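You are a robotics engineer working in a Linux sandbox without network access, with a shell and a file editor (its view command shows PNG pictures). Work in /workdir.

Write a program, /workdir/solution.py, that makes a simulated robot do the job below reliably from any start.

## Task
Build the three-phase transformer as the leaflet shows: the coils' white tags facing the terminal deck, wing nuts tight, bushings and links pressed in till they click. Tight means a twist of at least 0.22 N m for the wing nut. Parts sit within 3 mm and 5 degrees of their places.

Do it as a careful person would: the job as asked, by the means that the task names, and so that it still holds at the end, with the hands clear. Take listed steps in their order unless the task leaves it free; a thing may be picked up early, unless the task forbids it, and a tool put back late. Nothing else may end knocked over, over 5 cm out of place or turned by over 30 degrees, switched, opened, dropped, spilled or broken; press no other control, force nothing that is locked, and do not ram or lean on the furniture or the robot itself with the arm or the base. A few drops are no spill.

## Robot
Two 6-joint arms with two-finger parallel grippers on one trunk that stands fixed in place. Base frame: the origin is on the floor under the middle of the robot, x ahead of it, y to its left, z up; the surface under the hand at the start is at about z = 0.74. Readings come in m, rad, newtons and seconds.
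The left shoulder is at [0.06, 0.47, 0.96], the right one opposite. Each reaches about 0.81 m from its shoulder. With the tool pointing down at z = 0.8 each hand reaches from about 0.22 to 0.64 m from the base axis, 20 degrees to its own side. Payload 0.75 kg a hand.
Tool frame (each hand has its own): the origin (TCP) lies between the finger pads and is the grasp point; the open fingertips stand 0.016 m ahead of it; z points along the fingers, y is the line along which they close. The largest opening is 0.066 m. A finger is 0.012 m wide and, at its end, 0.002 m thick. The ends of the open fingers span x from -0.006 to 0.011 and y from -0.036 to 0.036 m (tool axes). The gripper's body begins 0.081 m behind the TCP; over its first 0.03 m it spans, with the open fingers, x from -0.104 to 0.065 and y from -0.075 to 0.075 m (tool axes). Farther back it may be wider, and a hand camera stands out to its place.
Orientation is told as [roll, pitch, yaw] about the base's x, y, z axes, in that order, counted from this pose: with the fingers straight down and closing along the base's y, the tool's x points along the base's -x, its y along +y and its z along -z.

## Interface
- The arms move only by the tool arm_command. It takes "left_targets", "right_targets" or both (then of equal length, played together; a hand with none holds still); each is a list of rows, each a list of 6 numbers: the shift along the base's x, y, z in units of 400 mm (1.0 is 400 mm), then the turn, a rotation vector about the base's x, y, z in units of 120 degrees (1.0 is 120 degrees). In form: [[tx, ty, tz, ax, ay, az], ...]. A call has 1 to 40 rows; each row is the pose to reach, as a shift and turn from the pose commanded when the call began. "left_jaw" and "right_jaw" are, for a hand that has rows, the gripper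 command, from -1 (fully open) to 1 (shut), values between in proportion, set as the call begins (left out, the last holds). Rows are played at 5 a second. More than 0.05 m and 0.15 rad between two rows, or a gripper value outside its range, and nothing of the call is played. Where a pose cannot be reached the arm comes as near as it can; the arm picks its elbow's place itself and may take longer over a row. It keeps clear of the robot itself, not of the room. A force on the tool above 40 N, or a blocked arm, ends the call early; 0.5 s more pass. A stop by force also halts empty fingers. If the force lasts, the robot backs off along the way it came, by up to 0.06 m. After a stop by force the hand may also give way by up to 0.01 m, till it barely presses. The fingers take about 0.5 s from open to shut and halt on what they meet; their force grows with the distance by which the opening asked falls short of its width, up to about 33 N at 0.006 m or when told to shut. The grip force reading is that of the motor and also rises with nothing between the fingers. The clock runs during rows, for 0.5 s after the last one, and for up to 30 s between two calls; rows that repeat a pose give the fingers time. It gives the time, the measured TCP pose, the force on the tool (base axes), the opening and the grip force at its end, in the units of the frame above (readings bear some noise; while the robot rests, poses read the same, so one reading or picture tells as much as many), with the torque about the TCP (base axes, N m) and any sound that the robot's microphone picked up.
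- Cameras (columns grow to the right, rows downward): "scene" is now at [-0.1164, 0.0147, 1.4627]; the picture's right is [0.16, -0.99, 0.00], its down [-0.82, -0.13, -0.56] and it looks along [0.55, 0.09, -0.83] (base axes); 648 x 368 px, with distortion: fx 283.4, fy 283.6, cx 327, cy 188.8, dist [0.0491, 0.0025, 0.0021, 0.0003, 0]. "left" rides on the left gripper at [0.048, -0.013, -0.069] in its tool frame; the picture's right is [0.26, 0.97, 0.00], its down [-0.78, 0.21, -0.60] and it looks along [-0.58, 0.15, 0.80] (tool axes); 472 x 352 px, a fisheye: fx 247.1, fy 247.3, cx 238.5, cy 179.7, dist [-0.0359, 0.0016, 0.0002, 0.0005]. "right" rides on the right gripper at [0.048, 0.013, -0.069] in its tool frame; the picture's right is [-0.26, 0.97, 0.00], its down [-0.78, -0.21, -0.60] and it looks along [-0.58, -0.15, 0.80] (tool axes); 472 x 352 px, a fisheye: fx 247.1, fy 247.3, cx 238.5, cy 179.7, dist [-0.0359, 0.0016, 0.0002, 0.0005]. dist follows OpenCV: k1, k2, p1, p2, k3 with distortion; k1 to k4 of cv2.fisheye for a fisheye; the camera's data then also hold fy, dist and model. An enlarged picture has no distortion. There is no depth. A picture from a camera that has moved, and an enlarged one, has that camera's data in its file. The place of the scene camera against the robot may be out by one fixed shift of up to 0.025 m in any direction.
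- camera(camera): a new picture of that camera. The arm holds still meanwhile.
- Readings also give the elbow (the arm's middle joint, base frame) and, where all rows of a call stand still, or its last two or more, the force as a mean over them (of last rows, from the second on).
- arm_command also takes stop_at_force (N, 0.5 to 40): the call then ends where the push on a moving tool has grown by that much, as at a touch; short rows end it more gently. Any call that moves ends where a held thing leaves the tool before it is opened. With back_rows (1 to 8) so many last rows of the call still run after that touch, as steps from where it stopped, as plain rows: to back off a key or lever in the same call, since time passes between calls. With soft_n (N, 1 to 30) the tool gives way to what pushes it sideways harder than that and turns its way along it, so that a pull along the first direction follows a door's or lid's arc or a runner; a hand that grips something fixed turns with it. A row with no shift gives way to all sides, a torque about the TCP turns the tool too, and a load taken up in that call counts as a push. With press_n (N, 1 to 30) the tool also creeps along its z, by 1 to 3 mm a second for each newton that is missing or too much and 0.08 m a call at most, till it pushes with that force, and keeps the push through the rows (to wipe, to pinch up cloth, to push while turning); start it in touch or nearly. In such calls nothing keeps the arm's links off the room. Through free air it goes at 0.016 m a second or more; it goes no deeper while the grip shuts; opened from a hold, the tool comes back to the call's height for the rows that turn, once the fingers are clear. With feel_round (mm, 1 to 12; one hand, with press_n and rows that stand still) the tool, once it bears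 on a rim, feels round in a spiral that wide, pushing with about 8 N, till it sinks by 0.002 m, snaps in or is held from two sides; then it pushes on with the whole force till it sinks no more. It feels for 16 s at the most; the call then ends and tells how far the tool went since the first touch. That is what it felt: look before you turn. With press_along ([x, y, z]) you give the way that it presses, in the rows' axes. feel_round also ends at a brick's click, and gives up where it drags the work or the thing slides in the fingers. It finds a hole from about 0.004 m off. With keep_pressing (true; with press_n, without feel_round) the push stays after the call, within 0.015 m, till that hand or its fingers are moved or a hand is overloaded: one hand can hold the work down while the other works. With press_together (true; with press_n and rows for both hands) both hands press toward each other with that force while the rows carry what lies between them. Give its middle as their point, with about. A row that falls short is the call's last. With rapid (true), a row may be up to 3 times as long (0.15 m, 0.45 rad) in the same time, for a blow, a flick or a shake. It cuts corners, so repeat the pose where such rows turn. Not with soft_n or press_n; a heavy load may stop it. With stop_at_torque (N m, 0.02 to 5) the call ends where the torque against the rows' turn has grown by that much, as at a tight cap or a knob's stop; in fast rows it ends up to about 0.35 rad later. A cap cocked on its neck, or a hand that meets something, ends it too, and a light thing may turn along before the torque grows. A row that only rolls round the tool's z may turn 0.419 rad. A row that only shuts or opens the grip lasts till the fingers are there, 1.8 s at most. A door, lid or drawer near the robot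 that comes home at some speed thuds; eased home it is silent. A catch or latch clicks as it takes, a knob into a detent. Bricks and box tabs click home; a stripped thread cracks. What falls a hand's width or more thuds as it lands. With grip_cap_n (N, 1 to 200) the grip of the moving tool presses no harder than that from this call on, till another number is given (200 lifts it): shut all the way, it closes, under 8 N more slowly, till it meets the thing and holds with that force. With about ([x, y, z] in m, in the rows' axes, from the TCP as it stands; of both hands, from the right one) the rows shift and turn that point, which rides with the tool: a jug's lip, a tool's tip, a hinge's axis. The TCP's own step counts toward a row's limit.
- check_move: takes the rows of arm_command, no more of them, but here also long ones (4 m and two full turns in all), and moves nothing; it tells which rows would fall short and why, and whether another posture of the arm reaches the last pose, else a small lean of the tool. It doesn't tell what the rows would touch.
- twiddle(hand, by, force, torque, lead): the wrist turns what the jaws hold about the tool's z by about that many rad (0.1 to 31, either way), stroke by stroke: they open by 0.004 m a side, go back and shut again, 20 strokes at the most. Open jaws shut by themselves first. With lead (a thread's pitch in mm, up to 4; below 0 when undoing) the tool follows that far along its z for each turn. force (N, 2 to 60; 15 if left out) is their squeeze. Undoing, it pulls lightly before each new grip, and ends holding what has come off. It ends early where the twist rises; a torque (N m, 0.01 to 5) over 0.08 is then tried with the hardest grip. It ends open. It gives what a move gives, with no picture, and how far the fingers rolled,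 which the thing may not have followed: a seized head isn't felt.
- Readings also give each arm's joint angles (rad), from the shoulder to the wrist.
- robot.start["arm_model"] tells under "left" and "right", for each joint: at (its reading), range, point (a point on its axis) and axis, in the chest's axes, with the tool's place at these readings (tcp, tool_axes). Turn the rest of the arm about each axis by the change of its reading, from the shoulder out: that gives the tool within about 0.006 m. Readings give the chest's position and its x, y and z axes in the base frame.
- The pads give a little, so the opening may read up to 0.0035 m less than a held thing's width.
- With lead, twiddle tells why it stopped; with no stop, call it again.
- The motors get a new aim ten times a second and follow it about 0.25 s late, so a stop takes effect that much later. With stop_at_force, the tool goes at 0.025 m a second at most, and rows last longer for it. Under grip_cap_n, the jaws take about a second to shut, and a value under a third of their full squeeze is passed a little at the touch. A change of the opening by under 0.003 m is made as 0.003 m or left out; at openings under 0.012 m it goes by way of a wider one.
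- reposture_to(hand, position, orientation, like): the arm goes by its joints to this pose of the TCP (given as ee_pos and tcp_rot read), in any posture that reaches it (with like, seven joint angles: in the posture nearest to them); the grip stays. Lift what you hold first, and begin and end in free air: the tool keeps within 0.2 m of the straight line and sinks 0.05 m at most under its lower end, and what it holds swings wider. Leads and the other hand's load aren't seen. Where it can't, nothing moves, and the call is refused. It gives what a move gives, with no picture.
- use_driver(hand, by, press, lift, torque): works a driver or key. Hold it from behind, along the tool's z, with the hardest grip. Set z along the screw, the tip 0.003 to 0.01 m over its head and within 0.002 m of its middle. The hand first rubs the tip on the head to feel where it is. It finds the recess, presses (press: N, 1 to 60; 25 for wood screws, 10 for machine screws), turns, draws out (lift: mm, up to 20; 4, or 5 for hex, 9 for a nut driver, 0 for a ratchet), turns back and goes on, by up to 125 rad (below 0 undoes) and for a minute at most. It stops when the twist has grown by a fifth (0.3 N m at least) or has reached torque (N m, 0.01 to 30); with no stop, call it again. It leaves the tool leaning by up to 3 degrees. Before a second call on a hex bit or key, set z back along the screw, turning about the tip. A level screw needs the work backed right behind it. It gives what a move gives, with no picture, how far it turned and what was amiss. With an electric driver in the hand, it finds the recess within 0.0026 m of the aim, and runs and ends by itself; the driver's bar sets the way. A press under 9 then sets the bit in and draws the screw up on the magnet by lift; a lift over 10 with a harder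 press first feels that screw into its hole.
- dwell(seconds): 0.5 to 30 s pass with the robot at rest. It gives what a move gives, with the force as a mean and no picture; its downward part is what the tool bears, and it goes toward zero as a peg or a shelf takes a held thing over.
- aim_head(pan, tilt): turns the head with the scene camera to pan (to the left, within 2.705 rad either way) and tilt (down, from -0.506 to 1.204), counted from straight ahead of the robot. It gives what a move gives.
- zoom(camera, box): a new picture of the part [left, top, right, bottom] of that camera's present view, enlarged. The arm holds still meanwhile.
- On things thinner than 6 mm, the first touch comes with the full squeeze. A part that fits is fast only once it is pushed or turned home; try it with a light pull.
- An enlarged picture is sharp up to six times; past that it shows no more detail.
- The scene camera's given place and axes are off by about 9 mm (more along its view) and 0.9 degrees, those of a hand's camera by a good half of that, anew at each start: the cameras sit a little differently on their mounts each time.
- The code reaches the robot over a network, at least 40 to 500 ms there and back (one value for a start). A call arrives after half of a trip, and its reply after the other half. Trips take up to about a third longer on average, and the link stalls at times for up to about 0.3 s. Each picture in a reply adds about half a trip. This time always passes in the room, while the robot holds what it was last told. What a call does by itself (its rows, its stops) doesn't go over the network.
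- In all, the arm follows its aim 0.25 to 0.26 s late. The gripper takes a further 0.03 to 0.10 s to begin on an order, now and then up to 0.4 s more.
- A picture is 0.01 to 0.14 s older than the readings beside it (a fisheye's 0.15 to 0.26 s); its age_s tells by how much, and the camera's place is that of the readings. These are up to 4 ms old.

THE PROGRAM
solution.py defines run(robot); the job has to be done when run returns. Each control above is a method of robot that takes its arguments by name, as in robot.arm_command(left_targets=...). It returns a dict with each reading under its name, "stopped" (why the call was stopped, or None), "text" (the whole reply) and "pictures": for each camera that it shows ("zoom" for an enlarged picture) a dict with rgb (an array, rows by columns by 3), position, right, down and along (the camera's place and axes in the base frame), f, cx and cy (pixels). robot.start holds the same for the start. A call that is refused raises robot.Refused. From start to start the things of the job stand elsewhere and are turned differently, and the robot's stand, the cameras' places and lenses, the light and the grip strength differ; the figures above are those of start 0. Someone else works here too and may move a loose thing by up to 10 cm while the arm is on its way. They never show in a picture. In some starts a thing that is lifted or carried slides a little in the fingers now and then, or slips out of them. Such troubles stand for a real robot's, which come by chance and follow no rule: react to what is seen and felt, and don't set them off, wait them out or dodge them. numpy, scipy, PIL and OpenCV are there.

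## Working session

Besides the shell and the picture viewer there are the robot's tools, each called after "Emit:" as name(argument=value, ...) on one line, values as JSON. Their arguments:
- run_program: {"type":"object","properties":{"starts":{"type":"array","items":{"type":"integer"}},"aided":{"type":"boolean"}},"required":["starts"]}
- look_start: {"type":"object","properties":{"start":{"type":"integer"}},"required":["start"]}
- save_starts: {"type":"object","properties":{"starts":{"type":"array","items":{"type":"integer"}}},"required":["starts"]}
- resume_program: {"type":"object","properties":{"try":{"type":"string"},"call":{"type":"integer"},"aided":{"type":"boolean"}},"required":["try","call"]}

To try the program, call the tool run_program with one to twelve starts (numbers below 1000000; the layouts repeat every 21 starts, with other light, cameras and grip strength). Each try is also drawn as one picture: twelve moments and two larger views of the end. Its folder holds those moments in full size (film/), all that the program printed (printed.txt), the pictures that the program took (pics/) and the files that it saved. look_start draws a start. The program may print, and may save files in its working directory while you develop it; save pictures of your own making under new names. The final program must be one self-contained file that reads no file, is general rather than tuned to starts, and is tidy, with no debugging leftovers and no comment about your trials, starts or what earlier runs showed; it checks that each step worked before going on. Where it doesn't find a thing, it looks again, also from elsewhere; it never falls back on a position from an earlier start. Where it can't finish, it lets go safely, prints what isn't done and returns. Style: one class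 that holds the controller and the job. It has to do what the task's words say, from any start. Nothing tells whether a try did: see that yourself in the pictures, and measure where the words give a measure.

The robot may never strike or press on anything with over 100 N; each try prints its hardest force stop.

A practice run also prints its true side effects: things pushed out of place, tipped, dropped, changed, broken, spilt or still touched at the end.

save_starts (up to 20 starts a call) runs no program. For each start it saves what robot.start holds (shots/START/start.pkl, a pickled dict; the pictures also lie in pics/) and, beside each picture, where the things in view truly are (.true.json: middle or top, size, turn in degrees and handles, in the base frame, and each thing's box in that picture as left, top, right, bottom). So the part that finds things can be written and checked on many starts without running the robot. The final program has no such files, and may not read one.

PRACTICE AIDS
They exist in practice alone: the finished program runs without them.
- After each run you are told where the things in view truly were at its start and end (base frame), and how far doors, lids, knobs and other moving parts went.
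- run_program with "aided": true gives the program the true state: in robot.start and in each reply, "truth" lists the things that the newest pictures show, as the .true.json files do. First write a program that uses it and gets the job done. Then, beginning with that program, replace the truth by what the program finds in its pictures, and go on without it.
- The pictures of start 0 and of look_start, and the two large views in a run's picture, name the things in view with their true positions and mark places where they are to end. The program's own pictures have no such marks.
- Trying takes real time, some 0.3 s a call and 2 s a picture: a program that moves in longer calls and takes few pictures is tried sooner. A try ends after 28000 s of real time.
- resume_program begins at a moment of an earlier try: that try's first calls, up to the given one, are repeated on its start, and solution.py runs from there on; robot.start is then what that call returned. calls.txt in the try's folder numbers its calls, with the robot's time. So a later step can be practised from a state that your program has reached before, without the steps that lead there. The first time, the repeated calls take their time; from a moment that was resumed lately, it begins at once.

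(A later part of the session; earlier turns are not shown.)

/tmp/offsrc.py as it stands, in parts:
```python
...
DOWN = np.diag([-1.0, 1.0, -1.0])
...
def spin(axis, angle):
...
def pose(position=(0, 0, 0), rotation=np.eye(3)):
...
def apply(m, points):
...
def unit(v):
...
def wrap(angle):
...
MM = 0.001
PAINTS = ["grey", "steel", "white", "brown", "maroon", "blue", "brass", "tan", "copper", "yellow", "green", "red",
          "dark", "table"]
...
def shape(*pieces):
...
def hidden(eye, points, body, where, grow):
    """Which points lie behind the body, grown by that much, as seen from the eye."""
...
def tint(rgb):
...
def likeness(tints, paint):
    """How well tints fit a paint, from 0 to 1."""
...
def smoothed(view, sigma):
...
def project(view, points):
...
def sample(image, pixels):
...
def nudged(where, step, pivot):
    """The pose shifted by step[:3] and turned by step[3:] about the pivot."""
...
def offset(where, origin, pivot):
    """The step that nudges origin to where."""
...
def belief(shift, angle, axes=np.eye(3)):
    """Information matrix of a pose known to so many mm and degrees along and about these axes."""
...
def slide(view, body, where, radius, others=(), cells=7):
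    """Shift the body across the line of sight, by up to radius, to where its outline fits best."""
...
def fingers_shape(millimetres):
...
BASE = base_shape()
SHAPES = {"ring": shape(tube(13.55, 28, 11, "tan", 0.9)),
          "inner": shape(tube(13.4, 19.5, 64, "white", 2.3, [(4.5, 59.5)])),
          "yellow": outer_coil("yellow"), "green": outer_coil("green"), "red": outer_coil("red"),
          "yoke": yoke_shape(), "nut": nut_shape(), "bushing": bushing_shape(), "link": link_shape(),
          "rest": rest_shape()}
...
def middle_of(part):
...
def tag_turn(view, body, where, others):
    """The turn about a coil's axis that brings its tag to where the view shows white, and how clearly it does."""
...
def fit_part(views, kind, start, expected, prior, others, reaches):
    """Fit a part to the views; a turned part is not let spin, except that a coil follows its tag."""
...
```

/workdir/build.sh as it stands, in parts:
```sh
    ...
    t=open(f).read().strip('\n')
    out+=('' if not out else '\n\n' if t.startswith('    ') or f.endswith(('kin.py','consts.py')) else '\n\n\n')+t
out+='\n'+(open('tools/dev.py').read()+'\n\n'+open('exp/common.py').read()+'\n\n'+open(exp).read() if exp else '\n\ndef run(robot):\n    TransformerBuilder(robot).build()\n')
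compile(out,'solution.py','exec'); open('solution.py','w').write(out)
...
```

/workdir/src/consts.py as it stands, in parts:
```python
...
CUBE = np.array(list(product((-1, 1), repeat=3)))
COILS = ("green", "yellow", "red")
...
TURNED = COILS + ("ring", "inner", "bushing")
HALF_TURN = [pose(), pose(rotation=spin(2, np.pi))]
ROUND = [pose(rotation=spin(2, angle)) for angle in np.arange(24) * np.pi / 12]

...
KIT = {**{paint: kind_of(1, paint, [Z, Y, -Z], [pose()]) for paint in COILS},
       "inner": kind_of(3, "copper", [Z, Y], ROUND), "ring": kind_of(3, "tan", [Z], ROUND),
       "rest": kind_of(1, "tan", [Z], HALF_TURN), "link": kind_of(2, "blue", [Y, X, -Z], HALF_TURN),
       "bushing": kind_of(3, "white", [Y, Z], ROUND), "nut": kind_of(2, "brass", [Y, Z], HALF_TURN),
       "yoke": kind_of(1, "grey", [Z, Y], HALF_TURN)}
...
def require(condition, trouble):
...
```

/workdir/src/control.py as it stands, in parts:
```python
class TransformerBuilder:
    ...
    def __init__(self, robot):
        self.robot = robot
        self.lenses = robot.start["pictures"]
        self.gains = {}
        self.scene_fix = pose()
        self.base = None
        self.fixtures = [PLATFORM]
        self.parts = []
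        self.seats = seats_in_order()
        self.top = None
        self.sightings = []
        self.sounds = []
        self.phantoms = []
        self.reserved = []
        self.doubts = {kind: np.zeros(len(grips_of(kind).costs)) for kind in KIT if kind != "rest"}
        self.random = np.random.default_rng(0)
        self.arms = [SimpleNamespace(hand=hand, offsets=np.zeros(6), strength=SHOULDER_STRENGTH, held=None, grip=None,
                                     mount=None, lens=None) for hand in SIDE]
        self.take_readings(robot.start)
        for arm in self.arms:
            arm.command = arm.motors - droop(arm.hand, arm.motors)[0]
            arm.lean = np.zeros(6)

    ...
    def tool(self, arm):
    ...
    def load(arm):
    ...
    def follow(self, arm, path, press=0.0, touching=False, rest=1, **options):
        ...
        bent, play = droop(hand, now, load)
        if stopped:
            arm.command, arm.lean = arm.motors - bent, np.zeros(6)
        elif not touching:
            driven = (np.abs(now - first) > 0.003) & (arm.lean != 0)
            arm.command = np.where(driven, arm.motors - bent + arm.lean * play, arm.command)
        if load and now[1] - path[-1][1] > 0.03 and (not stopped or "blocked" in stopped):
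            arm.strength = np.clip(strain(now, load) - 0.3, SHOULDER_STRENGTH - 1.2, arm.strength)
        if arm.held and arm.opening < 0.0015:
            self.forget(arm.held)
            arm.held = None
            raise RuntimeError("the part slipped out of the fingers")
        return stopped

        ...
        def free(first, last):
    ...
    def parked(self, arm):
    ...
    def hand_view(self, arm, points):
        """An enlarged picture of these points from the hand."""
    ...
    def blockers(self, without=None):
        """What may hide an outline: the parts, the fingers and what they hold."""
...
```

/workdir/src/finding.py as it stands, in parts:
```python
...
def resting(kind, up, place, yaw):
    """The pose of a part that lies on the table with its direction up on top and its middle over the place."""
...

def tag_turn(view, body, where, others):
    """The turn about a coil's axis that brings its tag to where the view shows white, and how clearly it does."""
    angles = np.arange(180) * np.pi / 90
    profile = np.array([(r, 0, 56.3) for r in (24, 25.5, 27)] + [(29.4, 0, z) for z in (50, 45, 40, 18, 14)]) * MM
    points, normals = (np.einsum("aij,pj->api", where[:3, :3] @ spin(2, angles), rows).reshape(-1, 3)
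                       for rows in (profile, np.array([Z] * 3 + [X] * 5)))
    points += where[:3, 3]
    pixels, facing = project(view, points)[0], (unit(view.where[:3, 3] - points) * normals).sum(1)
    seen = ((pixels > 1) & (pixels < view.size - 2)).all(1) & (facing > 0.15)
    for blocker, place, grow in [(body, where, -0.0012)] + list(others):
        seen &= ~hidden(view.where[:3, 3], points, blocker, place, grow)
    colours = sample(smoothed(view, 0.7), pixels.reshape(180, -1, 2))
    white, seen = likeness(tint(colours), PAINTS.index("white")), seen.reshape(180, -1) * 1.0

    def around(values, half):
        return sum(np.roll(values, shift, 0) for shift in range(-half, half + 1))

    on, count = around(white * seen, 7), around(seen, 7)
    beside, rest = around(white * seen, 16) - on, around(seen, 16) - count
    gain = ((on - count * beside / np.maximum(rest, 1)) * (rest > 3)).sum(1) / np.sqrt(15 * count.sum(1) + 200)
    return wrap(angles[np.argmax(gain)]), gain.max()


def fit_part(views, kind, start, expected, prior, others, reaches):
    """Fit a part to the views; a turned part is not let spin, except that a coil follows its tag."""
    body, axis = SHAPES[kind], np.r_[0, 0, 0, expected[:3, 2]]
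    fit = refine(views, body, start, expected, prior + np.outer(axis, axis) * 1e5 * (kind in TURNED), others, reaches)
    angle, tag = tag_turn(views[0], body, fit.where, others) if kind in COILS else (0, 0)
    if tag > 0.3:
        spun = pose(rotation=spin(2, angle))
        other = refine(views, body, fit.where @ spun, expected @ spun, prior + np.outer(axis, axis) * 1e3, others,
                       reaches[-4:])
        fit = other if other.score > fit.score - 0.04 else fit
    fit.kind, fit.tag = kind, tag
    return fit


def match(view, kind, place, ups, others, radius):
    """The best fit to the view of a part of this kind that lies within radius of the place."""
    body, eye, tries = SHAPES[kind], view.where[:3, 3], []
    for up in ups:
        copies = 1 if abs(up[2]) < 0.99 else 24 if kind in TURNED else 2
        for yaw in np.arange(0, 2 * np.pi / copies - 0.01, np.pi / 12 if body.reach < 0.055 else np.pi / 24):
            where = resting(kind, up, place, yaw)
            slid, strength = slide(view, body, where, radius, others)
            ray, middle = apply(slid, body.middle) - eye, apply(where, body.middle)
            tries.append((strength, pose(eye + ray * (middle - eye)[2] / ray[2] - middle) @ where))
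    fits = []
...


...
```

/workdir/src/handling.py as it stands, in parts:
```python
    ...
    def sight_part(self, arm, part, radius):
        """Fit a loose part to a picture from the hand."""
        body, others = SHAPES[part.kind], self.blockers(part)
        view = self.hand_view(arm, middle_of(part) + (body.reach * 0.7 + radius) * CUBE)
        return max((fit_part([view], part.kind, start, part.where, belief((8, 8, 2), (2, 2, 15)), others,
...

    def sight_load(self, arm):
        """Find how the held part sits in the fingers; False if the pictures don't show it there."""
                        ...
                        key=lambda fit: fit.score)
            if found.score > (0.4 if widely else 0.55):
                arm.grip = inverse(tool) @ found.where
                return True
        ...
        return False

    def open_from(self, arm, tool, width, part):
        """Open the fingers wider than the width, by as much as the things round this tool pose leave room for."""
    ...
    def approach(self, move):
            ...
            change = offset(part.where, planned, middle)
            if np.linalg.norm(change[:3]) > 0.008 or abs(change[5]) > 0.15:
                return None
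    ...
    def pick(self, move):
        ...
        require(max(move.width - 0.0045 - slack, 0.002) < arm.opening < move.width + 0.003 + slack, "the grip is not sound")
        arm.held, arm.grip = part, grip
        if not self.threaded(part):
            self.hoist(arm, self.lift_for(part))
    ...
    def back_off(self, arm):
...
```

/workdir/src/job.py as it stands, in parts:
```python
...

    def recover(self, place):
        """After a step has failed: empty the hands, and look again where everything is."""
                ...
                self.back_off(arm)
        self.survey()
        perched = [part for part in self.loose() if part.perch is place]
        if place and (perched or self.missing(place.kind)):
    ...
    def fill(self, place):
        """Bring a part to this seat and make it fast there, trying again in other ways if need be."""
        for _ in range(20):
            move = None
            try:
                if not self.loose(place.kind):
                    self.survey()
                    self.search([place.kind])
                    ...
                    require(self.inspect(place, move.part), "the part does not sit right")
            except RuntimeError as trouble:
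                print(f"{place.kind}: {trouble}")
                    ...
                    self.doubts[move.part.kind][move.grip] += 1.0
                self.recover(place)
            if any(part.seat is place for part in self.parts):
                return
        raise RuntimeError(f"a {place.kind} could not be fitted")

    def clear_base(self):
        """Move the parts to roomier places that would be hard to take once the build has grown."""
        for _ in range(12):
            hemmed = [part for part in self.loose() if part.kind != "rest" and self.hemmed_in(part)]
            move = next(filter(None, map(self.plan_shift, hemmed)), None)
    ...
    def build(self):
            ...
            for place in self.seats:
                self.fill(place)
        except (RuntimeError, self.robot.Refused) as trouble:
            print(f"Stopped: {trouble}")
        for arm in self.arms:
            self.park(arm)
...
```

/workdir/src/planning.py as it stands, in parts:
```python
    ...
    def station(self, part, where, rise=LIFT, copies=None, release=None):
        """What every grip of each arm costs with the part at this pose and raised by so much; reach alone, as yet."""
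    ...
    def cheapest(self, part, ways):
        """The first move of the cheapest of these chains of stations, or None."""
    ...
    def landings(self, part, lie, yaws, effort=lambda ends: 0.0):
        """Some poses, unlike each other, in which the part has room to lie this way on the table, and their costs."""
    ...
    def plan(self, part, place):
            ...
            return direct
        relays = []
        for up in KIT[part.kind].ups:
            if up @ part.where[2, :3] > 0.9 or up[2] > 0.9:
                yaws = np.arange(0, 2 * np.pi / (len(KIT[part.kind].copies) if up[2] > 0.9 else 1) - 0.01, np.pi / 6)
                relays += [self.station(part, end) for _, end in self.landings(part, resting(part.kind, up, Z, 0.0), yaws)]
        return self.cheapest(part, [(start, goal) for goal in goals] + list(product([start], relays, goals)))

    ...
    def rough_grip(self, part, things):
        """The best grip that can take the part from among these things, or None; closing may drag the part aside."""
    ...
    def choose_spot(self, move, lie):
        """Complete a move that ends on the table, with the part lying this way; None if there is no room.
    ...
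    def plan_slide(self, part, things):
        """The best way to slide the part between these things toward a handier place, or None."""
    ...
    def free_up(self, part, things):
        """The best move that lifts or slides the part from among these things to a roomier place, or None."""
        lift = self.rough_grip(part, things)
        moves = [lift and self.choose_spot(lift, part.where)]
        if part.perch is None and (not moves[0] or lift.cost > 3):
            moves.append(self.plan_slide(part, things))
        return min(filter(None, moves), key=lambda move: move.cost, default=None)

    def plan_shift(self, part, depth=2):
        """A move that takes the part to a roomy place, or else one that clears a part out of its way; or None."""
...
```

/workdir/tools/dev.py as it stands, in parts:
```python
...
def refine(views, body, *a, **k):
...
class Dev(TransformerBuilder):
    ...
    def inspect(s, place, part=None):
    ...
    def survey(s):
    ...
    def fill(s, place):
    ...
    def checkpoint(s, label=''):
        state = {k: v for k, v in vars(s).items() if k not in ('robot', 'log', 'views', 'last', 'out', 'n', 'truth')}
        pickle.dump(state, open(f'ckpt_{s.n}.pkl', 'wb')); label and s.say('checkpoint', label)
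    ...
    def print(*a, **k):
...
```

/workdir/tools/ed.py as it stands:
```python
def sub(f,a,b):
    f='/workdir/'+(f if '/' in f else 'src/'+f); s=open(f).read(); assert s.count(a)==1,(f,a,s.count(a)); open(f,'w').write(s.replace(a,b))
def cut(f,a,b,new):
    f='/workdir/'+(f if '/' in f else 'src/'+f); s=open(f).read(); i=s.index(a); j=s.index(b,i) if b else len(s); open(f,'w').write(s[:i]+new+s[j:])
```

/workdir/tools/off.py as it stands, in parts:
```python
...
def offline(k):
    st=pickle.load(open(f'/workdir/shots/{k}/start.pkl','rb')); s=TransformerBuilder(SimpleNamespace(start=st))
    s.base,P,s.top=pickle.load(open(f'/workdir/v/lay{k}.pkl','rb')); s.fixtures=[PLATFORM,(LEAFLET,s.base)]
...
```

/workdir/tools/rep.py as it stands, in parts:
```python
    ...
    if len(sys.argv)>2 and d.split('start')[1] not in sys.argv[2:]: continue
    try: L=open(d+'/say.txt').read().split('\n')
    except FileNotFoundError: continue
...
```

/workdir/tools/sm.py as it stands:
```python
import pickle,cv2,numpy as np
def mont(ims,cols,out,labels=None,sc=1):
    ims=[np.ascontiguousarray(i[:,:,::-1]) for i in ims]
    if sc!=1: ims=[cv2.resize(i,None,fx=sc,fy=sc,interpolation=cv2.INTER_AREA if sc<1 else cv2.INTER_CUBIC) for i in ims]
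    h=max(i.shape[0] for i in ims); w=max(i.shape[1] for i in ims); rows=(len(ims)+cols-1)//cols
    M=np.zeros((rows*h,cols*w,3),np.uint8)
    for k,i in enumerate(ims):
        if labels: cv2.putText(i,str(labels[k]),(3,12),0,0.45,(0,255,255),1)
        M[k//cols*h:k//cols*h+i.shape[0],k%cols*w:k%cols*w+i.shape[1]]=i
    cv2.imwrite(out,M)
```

View /workdir/v/t2.png

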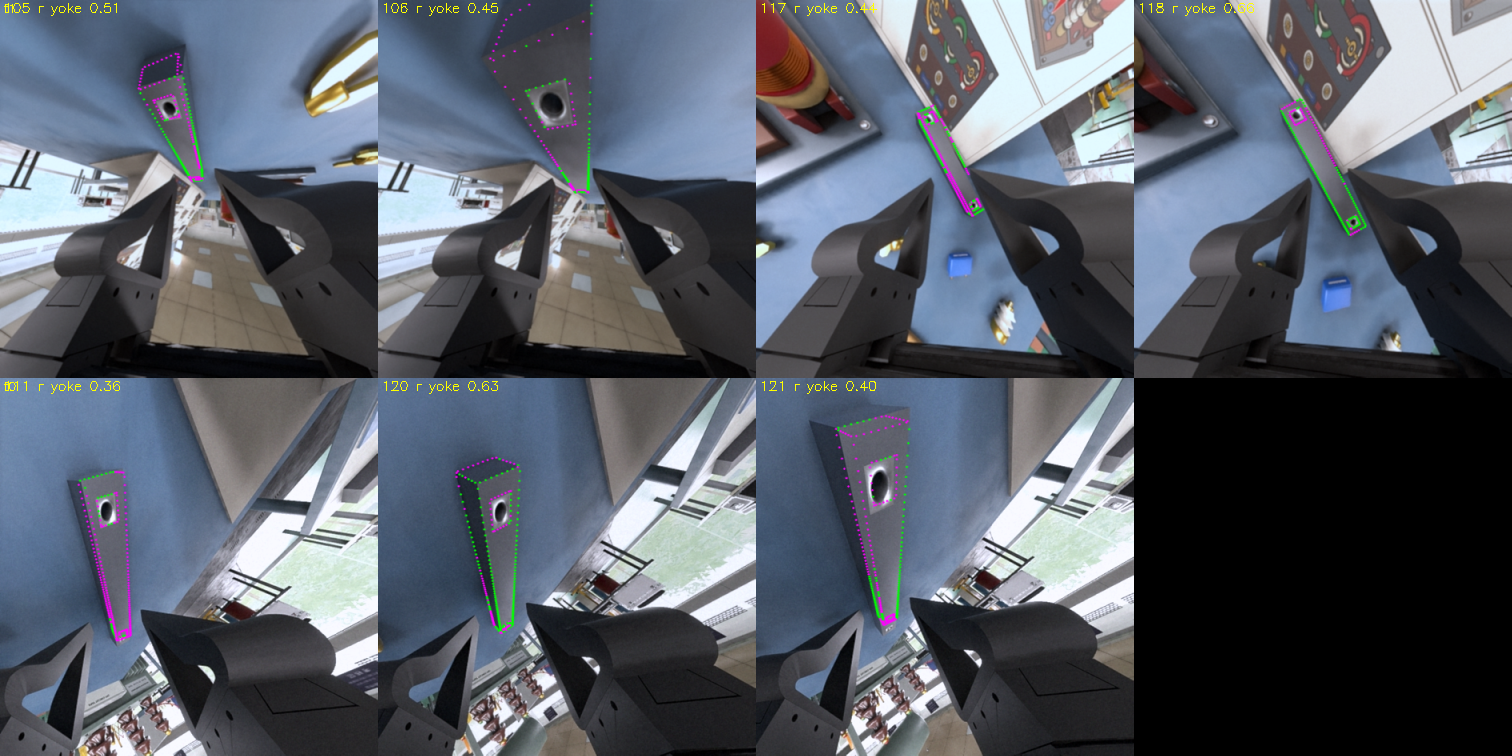

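```bash
cd /workdir/tools && cat > lv.py <<'E'
"""logged views: for r,v in views_of(run_glob, kind)"""
from off import *
import glob
def view_of(r):
    rgb=cv2.imdecode(r['rgb'],1); return SimpleNamespace(rgb=(rgb/255).astype(np.float32),where=r['where'],f=r['f'],centre=r['centre'],size=np.array(rgb.shape[1::-1]),blurred={})
def others_of(r,kind,near):
    P=r['parts']; me=min((p for p in P if p['kind']==kind),key=lambda p:np.linalg.norm(p['where'][:3,3]-near[:3,3]),default=None)
    return me,[(BASE,r['base'],0.001)]+[(SHAPES[p['kind']],p['where'],0.001) for p in P if p is not me]+[(fingers_shape(round(o/MM)),t,0.001) for o,t in zip(r['openings'],r['tools'])]
def views_of(pat,kinds):
    for d in sorted(glob.glob(f'/workdir/runs/{pat}/views.pkl')):
        for i,r in enumerate(pickle.load(open(d,'rb'))):
            if r['fits'] and r['fits'][0][0] in kinds and len({f[0] for f in r['fits']})==1: yield d.split('/')[-2],i,r
E
cat > t_y.py <<'E'
from lv import *
body=SHAPES['yoke']
for run,i,r in views_of('02[234]*',['yoke']):
    if r['camera']=='scene' or any(r['held']): continue
    v=view_of(r); old=max(r['fits'],key=lambda f:f[2]); me,oth=others_of(r,'yoke',old[1]); W=me['where']; mid=apply(W,body.middle)
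    t0=time.time(); radius=0.015
    starts=[nudged(W,np.r_[W[:3,:3]@(a*radius,b*radius,0),0,0,0],mid) for a,b in [(0,0)]+[(0.45*np.cos(t),0.35*np.sin(t)) for t in np.arange(6)*np.pi/3]]+[slide(v,body,W,radius,oth)[0]]
    flat=[refine([v],body,s,W,belief((8,8,0.3),(0.1,0.1,15)),oth,(24,16,12,8,6)) for s in starts]
    fits=[fit_part([v],'yoke',f.where,W,belief((8,8,2),(2,2,15)),oth,(6,4,3,3)) for f in sorted(flat,key=lambda f:-f.score)[:3]]
    b=max(fits,key=lambda f:f.score); m=offset(b.where,W,mid); o=offset(old[1],W,mid)
    print(run,i,f'old {old[2]:.2f}',(o[:3]*1000).round(1),np.degrees(o[3:]).round(1),f'new {b.score:.2f}',(m[:3]*1000).round(1),np.degrees(m[3:]).round(1),'z',round(apply(b.where,body.middle)[2],4),f'{time.time()-t0:.1f}s')
E
python t_y.py | cut -c1-200
```

```text
022_start1 351 old 0.83 [2.3 0.  0. ] [-0.1  0.2 -0. ] new 0.83 [2.3 0.  0. ] [-0.2  0.2 -0. ] z 0.7501 0.2s
022_start1 352 old 0.80 [-0.2 -0.1 -0.2] [0.1 0.3 0. ] new 0.80 [-0.2 -0.2 -0.2] [0.  0.3 0. ] z 0.75 0.2s
022_start4 102 old 0.75 [ 0.5  0.3 -0.4] [-0.6 -6.7 -0. ] new 0.75 [ 0.3 -0.2 -0.2] [ 0.1 -8.1 -0. ] z 0.7508 0.3s
022_start4 103 old 0.85 [-1.8 -1.1  0.8] [ 1.1  0.8 -0.2] new 0.85 [-1.8 -0.9  0.7] [ 0.9  1.  -0.3] z 0.7513 0.2s
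022_start8 133 old 0.52 [ 3.2 -1.4 -1.6] [ 0.6 -0.7  0. ] new 0.67 [-0.  -0.7  1.9] [-0.1  0.4 -0.1] z 0.7526 0.3s
022_start8 134 old 0.47 [ 2.8 -0.1 -3.6] [ 0.7 -1.6 -0.1] new 0.60 [-0.3  0.2  0.2] [ 0.3 -1.  -0.3] z 0.7493 0.3s
022_start8 135 old 0.71 [ 2.6 -0.8 -1.6] [ 5.  -7.7  0.1] new 0.69 [ 2.7 -0.9 -1.6] [ 4.9 -7.4  0. ] z 0.7439 0.3s
022_start8 136 old 0.78 [-1.7 -0.   1.3] [-0.1  0.5 -0.1] new 0.77 [-1.7  0.   1.3] [-0.   0.5 -0.1] z 0.7451 0.2s
023_start0 146 old 0.74 [-0.2  7.  -1.5] [-0.4 -0.6 -0.7] new 0.74 [-0.2  6.9 -1.5] [-0.4 -0.6 -0.7] z 0.7497 0.3s
023_start0 147 old 0.64 [-1.6 -0.3  0.6] [0.2 1.5 0.1] new 0.60 [-1.3 -0.3  0.4] [ 0.   0.9 -0. ] z 0.7501 0.3s
023_start2 105 old 0.51 [ 5.6  3.9 -3.4] [ 1.5 -5.5  0.6] new 0.51 [ 0.8 -0.1  1. ] [-0.4 -0.4 -0.4] z 0.7519 0.3s
023_start2 106 old 0.45 [-5.7 -2.6  5. ] [-0.7  4.4 -0.5] new 0.39 [-4.7 -1.6  1.1] [ 0.9 -0.  -0.5] z 0.7484 0.3s
023_start2 117 old 0.44 [ 2.6 -1.7 -0.1] [-0.5 -8.  -0.4] new 0.55 [ 4.8 -1.7 -0. ] [-0.5 -0.8 -0.2] z 0.7506 0.3s
023_start2 118 old 0.66 [-2.1 -1.3 -1.4] [ 0.2 -5.8  0.5] new 0.62 [-2. -2. -1.] [ 1.4 -4.6  0.7] z 0.7494 0.3s
023_start2 129 old 0.51 [-0.2 -2.  -1.2] [-0.5 -0.7  0.3] new 0.51 [-0.3 -2.  -0.8] [-0.7 -0.4  0.3] z 0.7527 0.3s
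023_start2 130 old 0.41 [ 3.3 -1.   1.1] [-0.5 -3.3 -0.3] new 0.44 [ 2.8 -0.8 -0.8] [-0.8 -1.3 -0.1] z 0.7515 0.3s
023_start2 139 old 0.48 [-1.1  0.3 -4.2] [ 3.  -2.9  0.9] new 0.51 [0.9 0.2 0.2] [-0.3  0.6  0.6] z 0.7536 0.3s
023_start2 140 old 0.42 [ 2.6 -2.4  5.4] [-1.3 -2.7 -0.6] new 0.42 [ 4.  -2.7  0.5] [ 0.8 -0.9 -1. ] z 0.7497 0.3s
023_start4 103 old 0.68 [-1.5 -1.2  1.3] [-0.3 -0.2 -0.3] new 0.68 [-1.5 -1.2  1.3] [-0.3 -0.2 -0.3] z 0.752 0.3s
023_start4 104 old 0.66 [ 0.1 -0.8  0.1] [ 0.5 -0.   0.2] new 0.65 [ 0.2 -0.9  0.1] [0.6 0.  0.2] z 0.7521 0.3s
023_start4 121 old 0.67 [-0.9 -1.   2.1] [0.  0.1 0.3] new 0.67 [-0.9 -1.   2.1] [0.1 0.  0.4] z 0.7529 0.3s
023_start4 122 old 0.65 [-0.1  0.  -0.1] [-0.1 -0.2 -0.2] new 0.64 [-0.   0.  -0.2] [-0.1 -0.2 -0.2] z 0.7528 0.3s
023_start4 131 old 0.55 [4.6 2.7 1.3] [ 1.8 -0.6  0.4] new 0.58 [5.1 3.6 0.9] [1.2 1.  0.2] z 0.7517 0.3s
023_start4 132 old 0.59 [-3.1  0.9 -1.9] [ 1.2 -5.6 -0.2] new 0.58 [-2.  2. -1.] [-1.   0.9 -0.2] z 0.7511 0.3s
023_start8 111 old 0.36 [ 8.8  3.3 -8.2] [  6.1 -10.1  -0. ] new 0.61 [ 0.8 -0.2  0.9] [-0.3  0.  -0.3] z 0.7515 0.3s
023_start8 120 old 0.63 [-0.1  0.4  1.5] [-0.   0.2 -0.1] new 0.63 [-0.1  0.4  1.5] [-0.   0.1 -0.1] z 0.7522 0.3s
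023_start8 121 old 0.40 [ 14.3   4.1 -14.9] [ 4.3 -7.   0.1] new 0.60 [-3.7  5.1  0.7] [-0.7 -0.1 -0.4] z 0.7529 0.3s
```

```bash
cd /workdir && cp -r src src_ctx8 && cd tools && cat > e1.py <<'E'
from ed import *
cut('handling.py','        body, others = SHAPES[part.kind], self.blockers(part)\n        view = self.hand_view(arm, middle_of(part) + (body','    def sight_load','''        body, others, where = SHAPES[part.kind], self.blockers(part), part.where
        view = self.hand_view(arm, (apply(where, body.corners)[:, None] + (radius + 0.004) * CUBE).reshape(-1, 3))
        starts = [slide(view, body, where, radius, others)[0], where]
        level = [refine([view], body, start, where, belief((8, 8, 0.3), (0.1, 0.1, 15)), others, (24, 16, 12, 8, 6))
                 for start in starts + list(pose(spin(2, np.arange(6) * np.pi / 3) @ X * 0.4 * radius) @ where)]
        tries = [(start, (16, 12, 8, 6, 4, 3)) for start in starts]
        tries += [(fit.where, (6, 4, 3, 3)) for fit in sorted(level, key=lambda fit: -fit.score)[:3]]
        return max((fit_part([view], part.kind, start, where, belief((8, 8, 2), (2, 2, 15)), others, reaches)
                    for start, reaches in tries), key=lambda fit: fit.score - abs(fit.where[2, :3] - where[2, :3]).sum() / 2)

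''')
E
cat > t_f.py <<'E'
from lv import *
def tag2(view, body, where, others):
    angles = np.arange(180) * np.pi / 90
    zs=(53, 50, 47, 40, 18, 14, 8, 4)
    profile = np.array([(r, 0, 56.3) for r in (24, 25.5, 27)] + [(29.4, 0, z) for z in zs]) * MM
    points, normals = (np.einsum("aij,pj->api", where[:3, :3] @ spin(2, angles), rows).reshape(-1, 3)
                       for rows in (profile, np.array([Z] * 3 + [X] * 8)))
    points += where[:3, 3]
    pixels, facing = project(view, points)[0], (unit(view.where[:3, 3] - points) * normals).sum(1)
    seen = ((pixels > 1) & (pixels < view.size - 2)).all(1) & (facing > 0.15)
    for blocker, place, grow in [(body, where, -0.0012)] + list(others):
        seen &= ~hidden(view.where[:3, 3], points, blocker, place, grow)
    colours = sample(smoothed(view, 0.7), pixels.reshape(180, -1, 2))
    white, seen = likeness(tint(colours), PAINTS.index("white")), seen.reshape(180, -1) * 1.0
    def around(values, half):
        return sum(np.roll(values, shift, 0) for shift in range(-half, half + 1))
    on, count = around(white * seen, 7), around(seen, 7)
    beside, rest = around(white * seen, 16) - on, around(seen, 16) - count
    gain = ((on - count * beside / np.maximum(rest, 1)) * (rest > 3)) @ np.where(profile[:,2]>0.01,1,-1) / np.sqrt(15 * count.sum(1) + 200)
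    return wrap(angles[np.argmax(gain)]), gain.max(), seen[:,:3].mean()
FL=pose((0,0,0.056),spin(0,np.pi)); R=[]
for run,i,r in views_of('02[23]*',COILS):
    v=view_of(r); f=max(r['fits'],key=lambda f:f[2]); me,oth=others_of(r,f[0],f[1]); body=SHAPES[f[0]]
    if f[2]<0.4: continue
    a=tag2(v,body,f[1],oth); b=tag2(v,body,f[1]@FL,oth); o=tag_turn(v,body,f[1],oth)
    R.append((a[1],b[1],o[1]))
    if b[1]>a[1]*0.6 or a[1]<0.3: print(run,i,r['camera'],f[0],f'{f[2]:.2f} old {o[1]:.2f} up {a[1]:.2f} a{np.degrees(a[0]):.0f} rim {a[2]:.2f} down {b[1]:.2f}')
R=np.array(R); print(len(R),np.percentile(R,[1,5,25,50],axis=0))
E
python e1.py && python t_f.py | cut -c1-200
```

```text
023_start8 95 left yellow 0.61 old 0.01 up 0.01 a-6 rim 1.00 down 0.00
023_start8 96 left yellow 0.56 old 0.00 up 0.00 a148 rim 1.00 down 0.00
023_start8 97 left yellow 0.51 old 0.00 up 0.00 a134 rim 1.00 down 0.00
023_start8 98 left yellow 0.62 old 0.00 up 0.00 a32 rim 1.00 down 0.00
023_start8 99 left yellow 0.68 old 0.00 up 0.00 a32 rim 1.00 down 0.00
023_start8 101 left yellow 0.65 old 0.00 up 0.00 a32 rim 1.00 down 0.00
023_start8 103 scene yellow 0.63 old 0.85 up 0.25 a-2 rim 0.83 down 1.70
195 [[0.001 0.    0.001]
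 [0.831 0.    0.848]
 [1.235 0.    1.238]
 [1.379 0.161 1.384]]
```

```bash
cd /workdir/tools && cat > e2.py <<'E'
from ed import *
cut('handling.py','        tries = [(start, (16, 12','    def sight_load','''        reaches = (6, 4, 3, 3) if part.kind == "yoke" else (12, 8, 6, 4, 3)
        return max((fit_part([view], part.kind, fit.where, where, belief((8, 8, 2), (2, 2, 15)), others, reaches)
                    for fit in sorted(level, key=lambda fit: -fit.score)[:3]), key=lambda fit: fit.score)

''')
sub('handling.py','''            if np.linalg.norm(change[:3]) > 0.008 or abs(change[5]) > 0.15:''','''            if (np.abs(change) > (0.007, 0.007, 0.007, 0.3, 0.3, 0.15)).any():''')
sub('handling.py','''            if found.score > (0.4 if widely else 0.55):
''','''            if found.where[:3, 2] @ expected[:3, 2] < 0:
                break
            if found.score > (0.4 if widely else 0.55):
''')
cut('finding.py','def tag_turn(','def match(','''def tag_turn(view, body, where, others):
    """The turn about a coil's axis that brings its tag onto the view's white, how clearly, and the rim's share in sight."""
    turns = pose(rotation=spin(2, np.arange(180) * np.pi / 90))
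    profile = np.array([(r, 0, 56.3) for r in (24, 25.5, 27)] + [(29.4, 0, z) for z in (53, 50, 47, 40, 18, 14, 8, 4)]) * MM
    points, normals = (np.einsum("aij,pj->api", (where @ turns)[:, :3, :3], rows).reshape(-1, 3)
                       for rows in (profile, np.array([Z] * 3 + [X] * 8)))
    points += where[:3, 3]
    pixels, facing = project(view, points)[0], (unit(view.where[:3, 3] - points) * normals).sum(1)
    seen = ((pixels > 1) & (pixels < view.size - 2)).all(1) & (facing > 0.15)
    for blocker, place, grow in [(body, where, -0.0012)] + list(others):
        seen &= ~hidden(view.where[:3, 3], points, blocker, place, grow)
    colours = sample(smoothed(view, 0.7), pixels.reshape(180, -1, 2))
    white, seen = likeness(tint(colours), PAINTS.index("white")), seen.reshape(180, -1) * 1.0

    def around(values, half):
        return sum(np.roll(values, shift, 0) for shift in range(-half, half + 1))

    on, count = around(white * seen, 7), around(seen, 7)
    beside, rest = around(white * seen, 16) - on, around(seen, 16) - count
    stripe = (on - count * beside / np.maximum(rest, 1)) * (rest > 3)
    gain = stripe @ np.where(profile[:, 2] > 0.01, 1, -1) / np.sqrt(15 * count.sum(1) + 200)
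    return turns[np.argmax(gain)], gain.max(), seen[:, :3].mean()


def fit_part(views, kind, start, expected, prior, others, reaches):
    """Fit a part to the views; a turned part is not let spin, except that a coil follows its tag, also upside down."""
    body, axis, tag = SHAPES[kind], np.r_[0, 0, 0, expected[:3, 2]], 0.0
    fit = refine(views, body, start, expected, prior + np.outer(axis, axis) * 1e5 * (kind in TURNED), others, reaches)
    if kind in COILS:
        spun, tag, rim = tag_turn(views[0], body, fit.where, others)
        other_spun, other_tag, _ = tag_turn(views[0], body, fit.where @ UPENDED, others)
        upended = other_tag > tag + 0.3 or rim > 0.95 and tag < 0.05
        spun, tag = (UPENDED @ other_spun, other_tag) if upended else (spun, tag)
        if upended or tag > 0.3:
            other = refine(views, body, fit.where @ spun, expected @ spun, prior + np.outer(axis, axis) * 1e3, others,
                           reaches[-4:])
            fit = other if other.score > fit.score - 0.04 else fit
    fit.kind, fit.tag = kind, tag
    return fit


''')
sub('consts.py','ROUND = [','UPENDED = pose(0.056 * Z, spin(0, np.pi))\nROUND = [')
sub('planning.py','''        relays = []
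        for up in KIT[part.kind].ups:
            if up @ part.where[2, :3] > 0.9 or up[2] > 0.9:
                yaws = np.arange(0, 2 * np.pi / (len(KIT[part.kind].copies) if up[2] > 0.9 else 1) - 0.01, np.pi / 6)
                relays += [self.station(part, end) for _, end in self.landings(part, resting(part.kind, up, Z, 0.0), yaws)]
        return''','''        relays, upended = [], part.kind in COILS and part.where[2, 2] < -0.5
        for up in [-X] if upended else KIT[part.kind].ups:
            if upended or up @ part.where[2, :3] > 0.9 or up[2] > 0.9:
                yaws = np.arange(0, 2 * np.pi / (len(KIT[part.kind].copies) if up[2] > 0.9 else 1) - 0.01, np.pi / 6)
                relays += [self.station(part, end) for _, end in self.landings(part, resting(part.kind, up, Z, 0.0), yaws)]
        if upended:
            return self.cheapest(part, list(product([start], relays)))
        return''')
sub('planning.py','''        lift = self.rough_grip(part, things)
        moves = [lift and self.choose_spot(lift, part.where)]
        if part.perch is None and (not moves[0] or lift.cost > 3):
            moves.append(self.plan_slide(part, things))
        return min(filter(None, moves), key=lambda move: move.cost, default=None)
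''','''        lift = self.rough_grip(part, things)
        lift = lift and self.choose_spot(lift, part.where)
        if part.perch or lift and lift.cost < 3 and part.kind != "yoke":
            return lift
        slid = self.plan_slide(part, things)
        return slid if slid and (not lift or slid.cost < lift.cost or part.kind == "yoke") else lift
''')
sub('control.py','''        if arm.held and arm.opening < 0.0015:''','''        if arm.held and (arm.opening < 0.5 * arm.hold or "left the tool" in (stopped or "")):''')
sub('control.py','''held=None, grip=None,
                                     mount=None''','''held=None, grip=None,
                                     hold=0.0, mount=None''')
sub('handling.py','''        arm.held, arm.grip = part, grip
''','''        arm.held, arm.grip, arm.hold = part, grip, arm.opening
''')
E
python e2.py && cat fd4.py | cut -c1-250 && (timeout 560 python pl1.py 0 2 3 4 > /tmp/a.txt 2>&1 & timeout 560 python pl1.py 6 7 8 9 > /tmp/b.txt 2>&1; wait; cat /tmp/a.txt /tmp/b.txt | cut -c1-600)
```

```text
from fd1 import *
for k in map(int,sys.argv[1:]):
    vs,b,r=fixed_views(k); T=truth(k); t0=time.time(); others=[(BASE,b,0.001),(LEAFLET,b,0),(*PLATFORM,0)]; top=table_top(vs); P=[]
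    for kind in KIT:
        f=seek(vs,kind,KIT[kind].count,top,others,KIT[kind].ups[:1]); P+=f; others+=[(SHAPES[kind],p.where,0.001) for p in f]
    near=lambda p:min([t for t in T if t[0]==p.kind] or [(0,np.zeros(3),0)],key=lambda t:np.linalg.norm(t[1]-middle_of(p)))
    sh=np.median([middle_of(p)-near(p)[1] for p in P],0); out=[]
    for p in P:
        e=np.linalg.norm((middle_of(p)-near(p)[1]-sh)[:2])*1000; y=np.degrees(np.arctan2(p.where[1,0],p.where[0,0]))
        dy=(y-near(p)[2]+180)%360-180
        out.append(f"{p.kind[:2]}{p.merit*100:.0f}"+('' if e<5 else f'!{e:.0f}' if e<60 else '?')+(f'({dy:.0f})' if p.kind not in('ring','inner','rest') and e<60 else ''))
    print(k,len(P),' '.join(out),f't{time.time()-t0:.0f}')
    pickle.dump((b,P,top),open(f'../v/found{k}.pkl','wb'))
0 EARLY red[R red 8.8 h-47t57 r5 w20] rin1d15 rin0 rinv0 innv0 inn0 innv0 grev1 yel3d30 red0 yok2(h90t45 L0) nut0 nut1 bus0 bus0 bus[R bus 0.4 h59t19 r18 w26]0 lin0 lin0 t92
2 rin0 rin0 rin2d15 inn0 inn0 inn0 gre1 yel[R yel 1.3 h-28t54F r-2 w57]0 red1 yok[S yok 2.4 rh-2t51 w44 -0,-15][S yok 3.1 rh6t26 w45 3,-12][S yok 3.6 rh-10t23F w45 -3,0][R bus 0.1 h13t18 r-2 w24][S yok 2.5 rh-10t4 w43 -12,0][R yok 0.8 h106t4F r-2 w24]2(h-90t55 L0) nutv0 nutv0 bus0 bus0 bus0 linv0 linv0 t47
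3 rin1d15 rinv2d15 rinv0 inn0 inn2 inn[R inn 1.7 h-24t61 r1 w38]0 grev1 yel[R yel 1.1 h-44t42F r2 w57]2d30 redv0 yok[S yok 3.0 rh-103t10 w44 0,7][S yok 2.9 rh87t10 w45 -9,0]v2(h90t55 L0) nut0 nutv0 bus0 bus0 bus0 lin0 lin1 t48
4 rin4d60 rin1d15 rinv0 inn1 inn0 innv0 gre3d30 yel4d30 redv0 yok[S yok 3.4 rh4t35 w44 -1,-5][S yok 2.5 rh15t24 w42 -0,-15][S yok 1.5 rh-6t19 w41 -8,-13][S yok 2.9 rh11t23 w45 -2,-7][S yok 3.1 rh-7t10 w40 -8,-2]13d24(h80t56 L15) nut0 nut0 bus0 bus0 bus0 lin0 linv0 t48
6 rin1d15 rin0 rinv0 inn0 inn0 inn2d15 gre[R gre 1.5 h-4t47 r-4 w57]2d15 yel0 redv0 yok[S yok 3.6 rh19t32 w39 -1,-3][R nut 0.7 h73t39F r-2 w36][S yok 2.9 rh14t25 w45 -4,-14][S yok 2.1 rh13t24 w45 -0,-15][S yok 2.8 rh174t11F w44 -3,-10][S yok 3.3 rh-151t17 w39 -5,3]9d19(h87t55 L5) nut0 nut0 bus0 bus1 busv0 lin1 linv0 t38
7 rin1d15 rin0 rinv0 inn2 inn0 innv0 grev0 yel1 redv0 yok[S yok 2.1 rh-19t18F w38 -13,3]2(h90t55 L0) nut0 nut0 bus0 bus0 bus0 lin0 lin0 t22
8 rin1d15 rin0 rinv0 inn0 inn0 inn2d15 grev1 yel0 red2d15 yok[S yok 2.1 rh19t37 w40 -3,-13][S yok 2.8 rh29t22 w43 -0,-10][S yok 2.2 rh43t45 w44 -15,0]8d19(h87t55 L5) nut0 nut0 bus0 bus0 bus0 linv0 lin t25
9 rin1d15 rin0 rin4d60 inn0 inn0 inn0 gre2 yel0 red2d15 yok[S yok 2.4 rh59t29 w30 -4,-14][S yok 2.4 rh-73t22 w42 -13,3]v11d22(h80t46 L10) nut0 nut0 bus0 bus1 busv0 lin0 lin0 t26
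```

```bash
cd /workdir && grep -H -B4 "left the tool" runs/0{1,2}*/say.txt | grep -v "^--" | sed 's/runs\///; s/\/say.txt//' | grep -E "left the tool|MOVE|load" | cut -c1-150 | head -40; grep -h "   load True" runs/02[23]*/say.txt | awk '{print}' | python3 -c "
import sys,re
import numpy as np
R=[[float(x) for x in re.findall(r'-?\d+\.\d*',l.split('load True')[1])] for l in sys.stdin]
R=np.array([r for r in R if len(r)==7]); print(len(R), (np.abs(R[:,1:4]).max(1)>2).sum(), (np.abs(R[:,4:]).max(1)>4).sum())"
```

```text
015_start0:[16 v1 332s]    robot: arm_command ['stopped in row 22 (right hand): the held thing left the tool; the commanded pose is now the measured o
015_start0:[16 v1 332s] stroke 3 stopped in row 22 (right hand): the held thing left the tool; the commanded pose is now the measured one w 15.5 g 8.0
016_start0:[23 v-1 420s]    robot: arm_command ['stopped in row 5 (right hand): the held thing left the tool; the commanded pose is now the measured o
016_start0:[24 v-1 420s] stroke 7 34.0 1278.0 stopped in row 5 (right hand): the held thing left the tool; the commanded pose is now the measured one 
017_start0:[182 v-1 599s]    robot: arm_command ['stopped in row 2 (right hand): the held thing left the tool; the commanded pose is now the measured 
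017_start0:[183 v-1 599s] 2 13 0.0 187.0 0.873 stopped in row 2 (right hand): the held thing left the tool; the commanded pose is now the measured one
022_start8:[201 v67 436s]    robot: arm_command ['stopped in row 6 (left hand): the held thing left the tool; the commanded pose is now the measured o
022_start8-[221 v78 467s]    load True 0.8 2 [-0.9  0.1  0.2] [ 0.1 -0.1 -0.1]
022_start8:[222 v78 471s]    robot: arm_command ['stopped in row 14 (left hand): the held thing left the tool; the commanded pose is now the measured 
023_start0-[186 v60 419s]    load True 0.52 7 [ 0.5  0.1 -0.4] [ 0.1  0.8 -0.4]
023_start0:[187 v60 421s]    robot: arm_command ['stopped in row 4 (left hand): the held thing left the tool; the commanded pose is now the measured o
023_start0:[439 v163 983s]    robot: arm_command ['stopped in row 6 (right hand): the held thing left the tool; the commanded pose is now the measured
023_start0:[498 v170 1088s]    robot: arm_command ['stopped in row 3 (right hand): the held thing left the tool; the commanded pose is now the measure
023_start4:[381 v132 847s]    robot: arm_command ['stopped in row 3 (right hand): the held thing left the tool; the commanded pose is now the measured
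023_start8-[271 v86 548s]    load True 0.72 4 [-0.1 -0.1 -0.1] [ 0.8 -0.   1.1]
023_start8:[272 v86 552s]    robot: arm_command ['stopped in row 15 (left hand): the held thing left the tool; the commanded pose is now the measured 
352 18 6
```

```bash
cd /workdir/tools && cat > e3.py <<'E'
from ed import *
cut('job.py','    def recover(self, place):','        self.survey()\n        perched','''    def free_hands(self):
        """Put down what the hands hold and draw them back."""
        for arm in self.arms:
            for attempt in (self.put_away, self.put_away, self.lower):
                with suppress(*self.troubles):
                    if arm.held:
                        attempt(arm)
            if not self.parked(arm) and self.base is not None:
                self.open_from(arm, self.tool(arm), arm.opening, None)
                self.back_off(arm)

    def recover(self, place):
        """After a step has failed: empty the hands, and look again where everything is."""
        self.free_hands()
''')
sub('job.py','''        for _ in range(20):
            move = None
''','''        for _ in range(20):
            if any(part.seat is place for part in self.parts):
                return
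            move = None
''')
sub('job.py','''                self.recover(place)
            if any(part.seat is place for part in self.parts):
                return
        raise RuntimeError(f"a {place.kind} could not be fitted")
''','''                self.recover(place)
        require(any(part.seat is place for part in self.parts), f"a {place.kind} could not be fitted")

    def review(self, kinds):
        """Look again at the fitted parts of these kinds, and put right any that was disturbed."""
        for part in [part for part in self.parts if part.seat and part.kind in kinds]:
            if not self.inspect(part.seat, part):
                self.fill(part.seat)
''')
s=open('/workdir/src/job.py').read().replace('except RuntimeError as trouble','except self.troubles as trouble').replace('except (RuntimeError, self.robot.Refused) as trouble','except self.troubles as trouble'); open('/workdir/src/job.py','w').write(s)
sub('job.py','''                self.fill(place)
        except self.troubles as trouble:
            print(f"Stopped: {trouble}")
''','''                if place.kind == "yoke":
                    self.review(COILS)
                self.fill(place)
            self.review(COILS + ("bushing", "link"))
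        except self.troubles as trouble:
            print(f"Stopped: {trouble}")
            self.free_hands()
''')
sub('control.py','''        self.robot = robot
''','''        self.robot = robot
        self.troubles = (RuntimeError, robot.Refused)
''')
sub('tools/off.py','SimpleNamespace(start=st)','SimpleNamespace(start=st,Refused=KeyError)')
sub('tools/dev.py',"('robot', 'log',","('robot', 'troubles', 'log',")
E
python e3.py && cd ..
./build.sh exp/full.py && cd tools && python fd4.py 0 3 5 8 2>&1 | cut -c1-300
```

```text
0 18 gr75(-91) ye80(-88) re61(-91) in77 in76 in76 ri76 ri74 ri72 re52? li76? li73(-1) bu73(-90) bu71(-1) bu69(-90) nu77(1) nu67(10) yo84(0) t18
3 18 gr71(-88) ye87(-90) re79(-89) in75 in75 in73 ri82 ri71 ri66 re56? li67(-2) li56? bu77(-90) bu75(-91) bu72(-90) nu79(1) nu73(2) yo83(-0) t17
5 18 gr77(-88) ye75(-90) re77(-90) in79 in74 in73 ri87 ri85 ri78 re50? li73? li58(-1) bu79(-90) bu76(-89) bu73(-90) nu82(-0) nu76(1) yo78(0) t19
8 17 gr71(-90) ye73(-92) re78(-89) in78 in75 in74 ri71 ri67 ri66 re60? li63? bu78(-89) bu76(-90) bu69(-90) nu82(-0) nu81(0) yo78(0) t16
```

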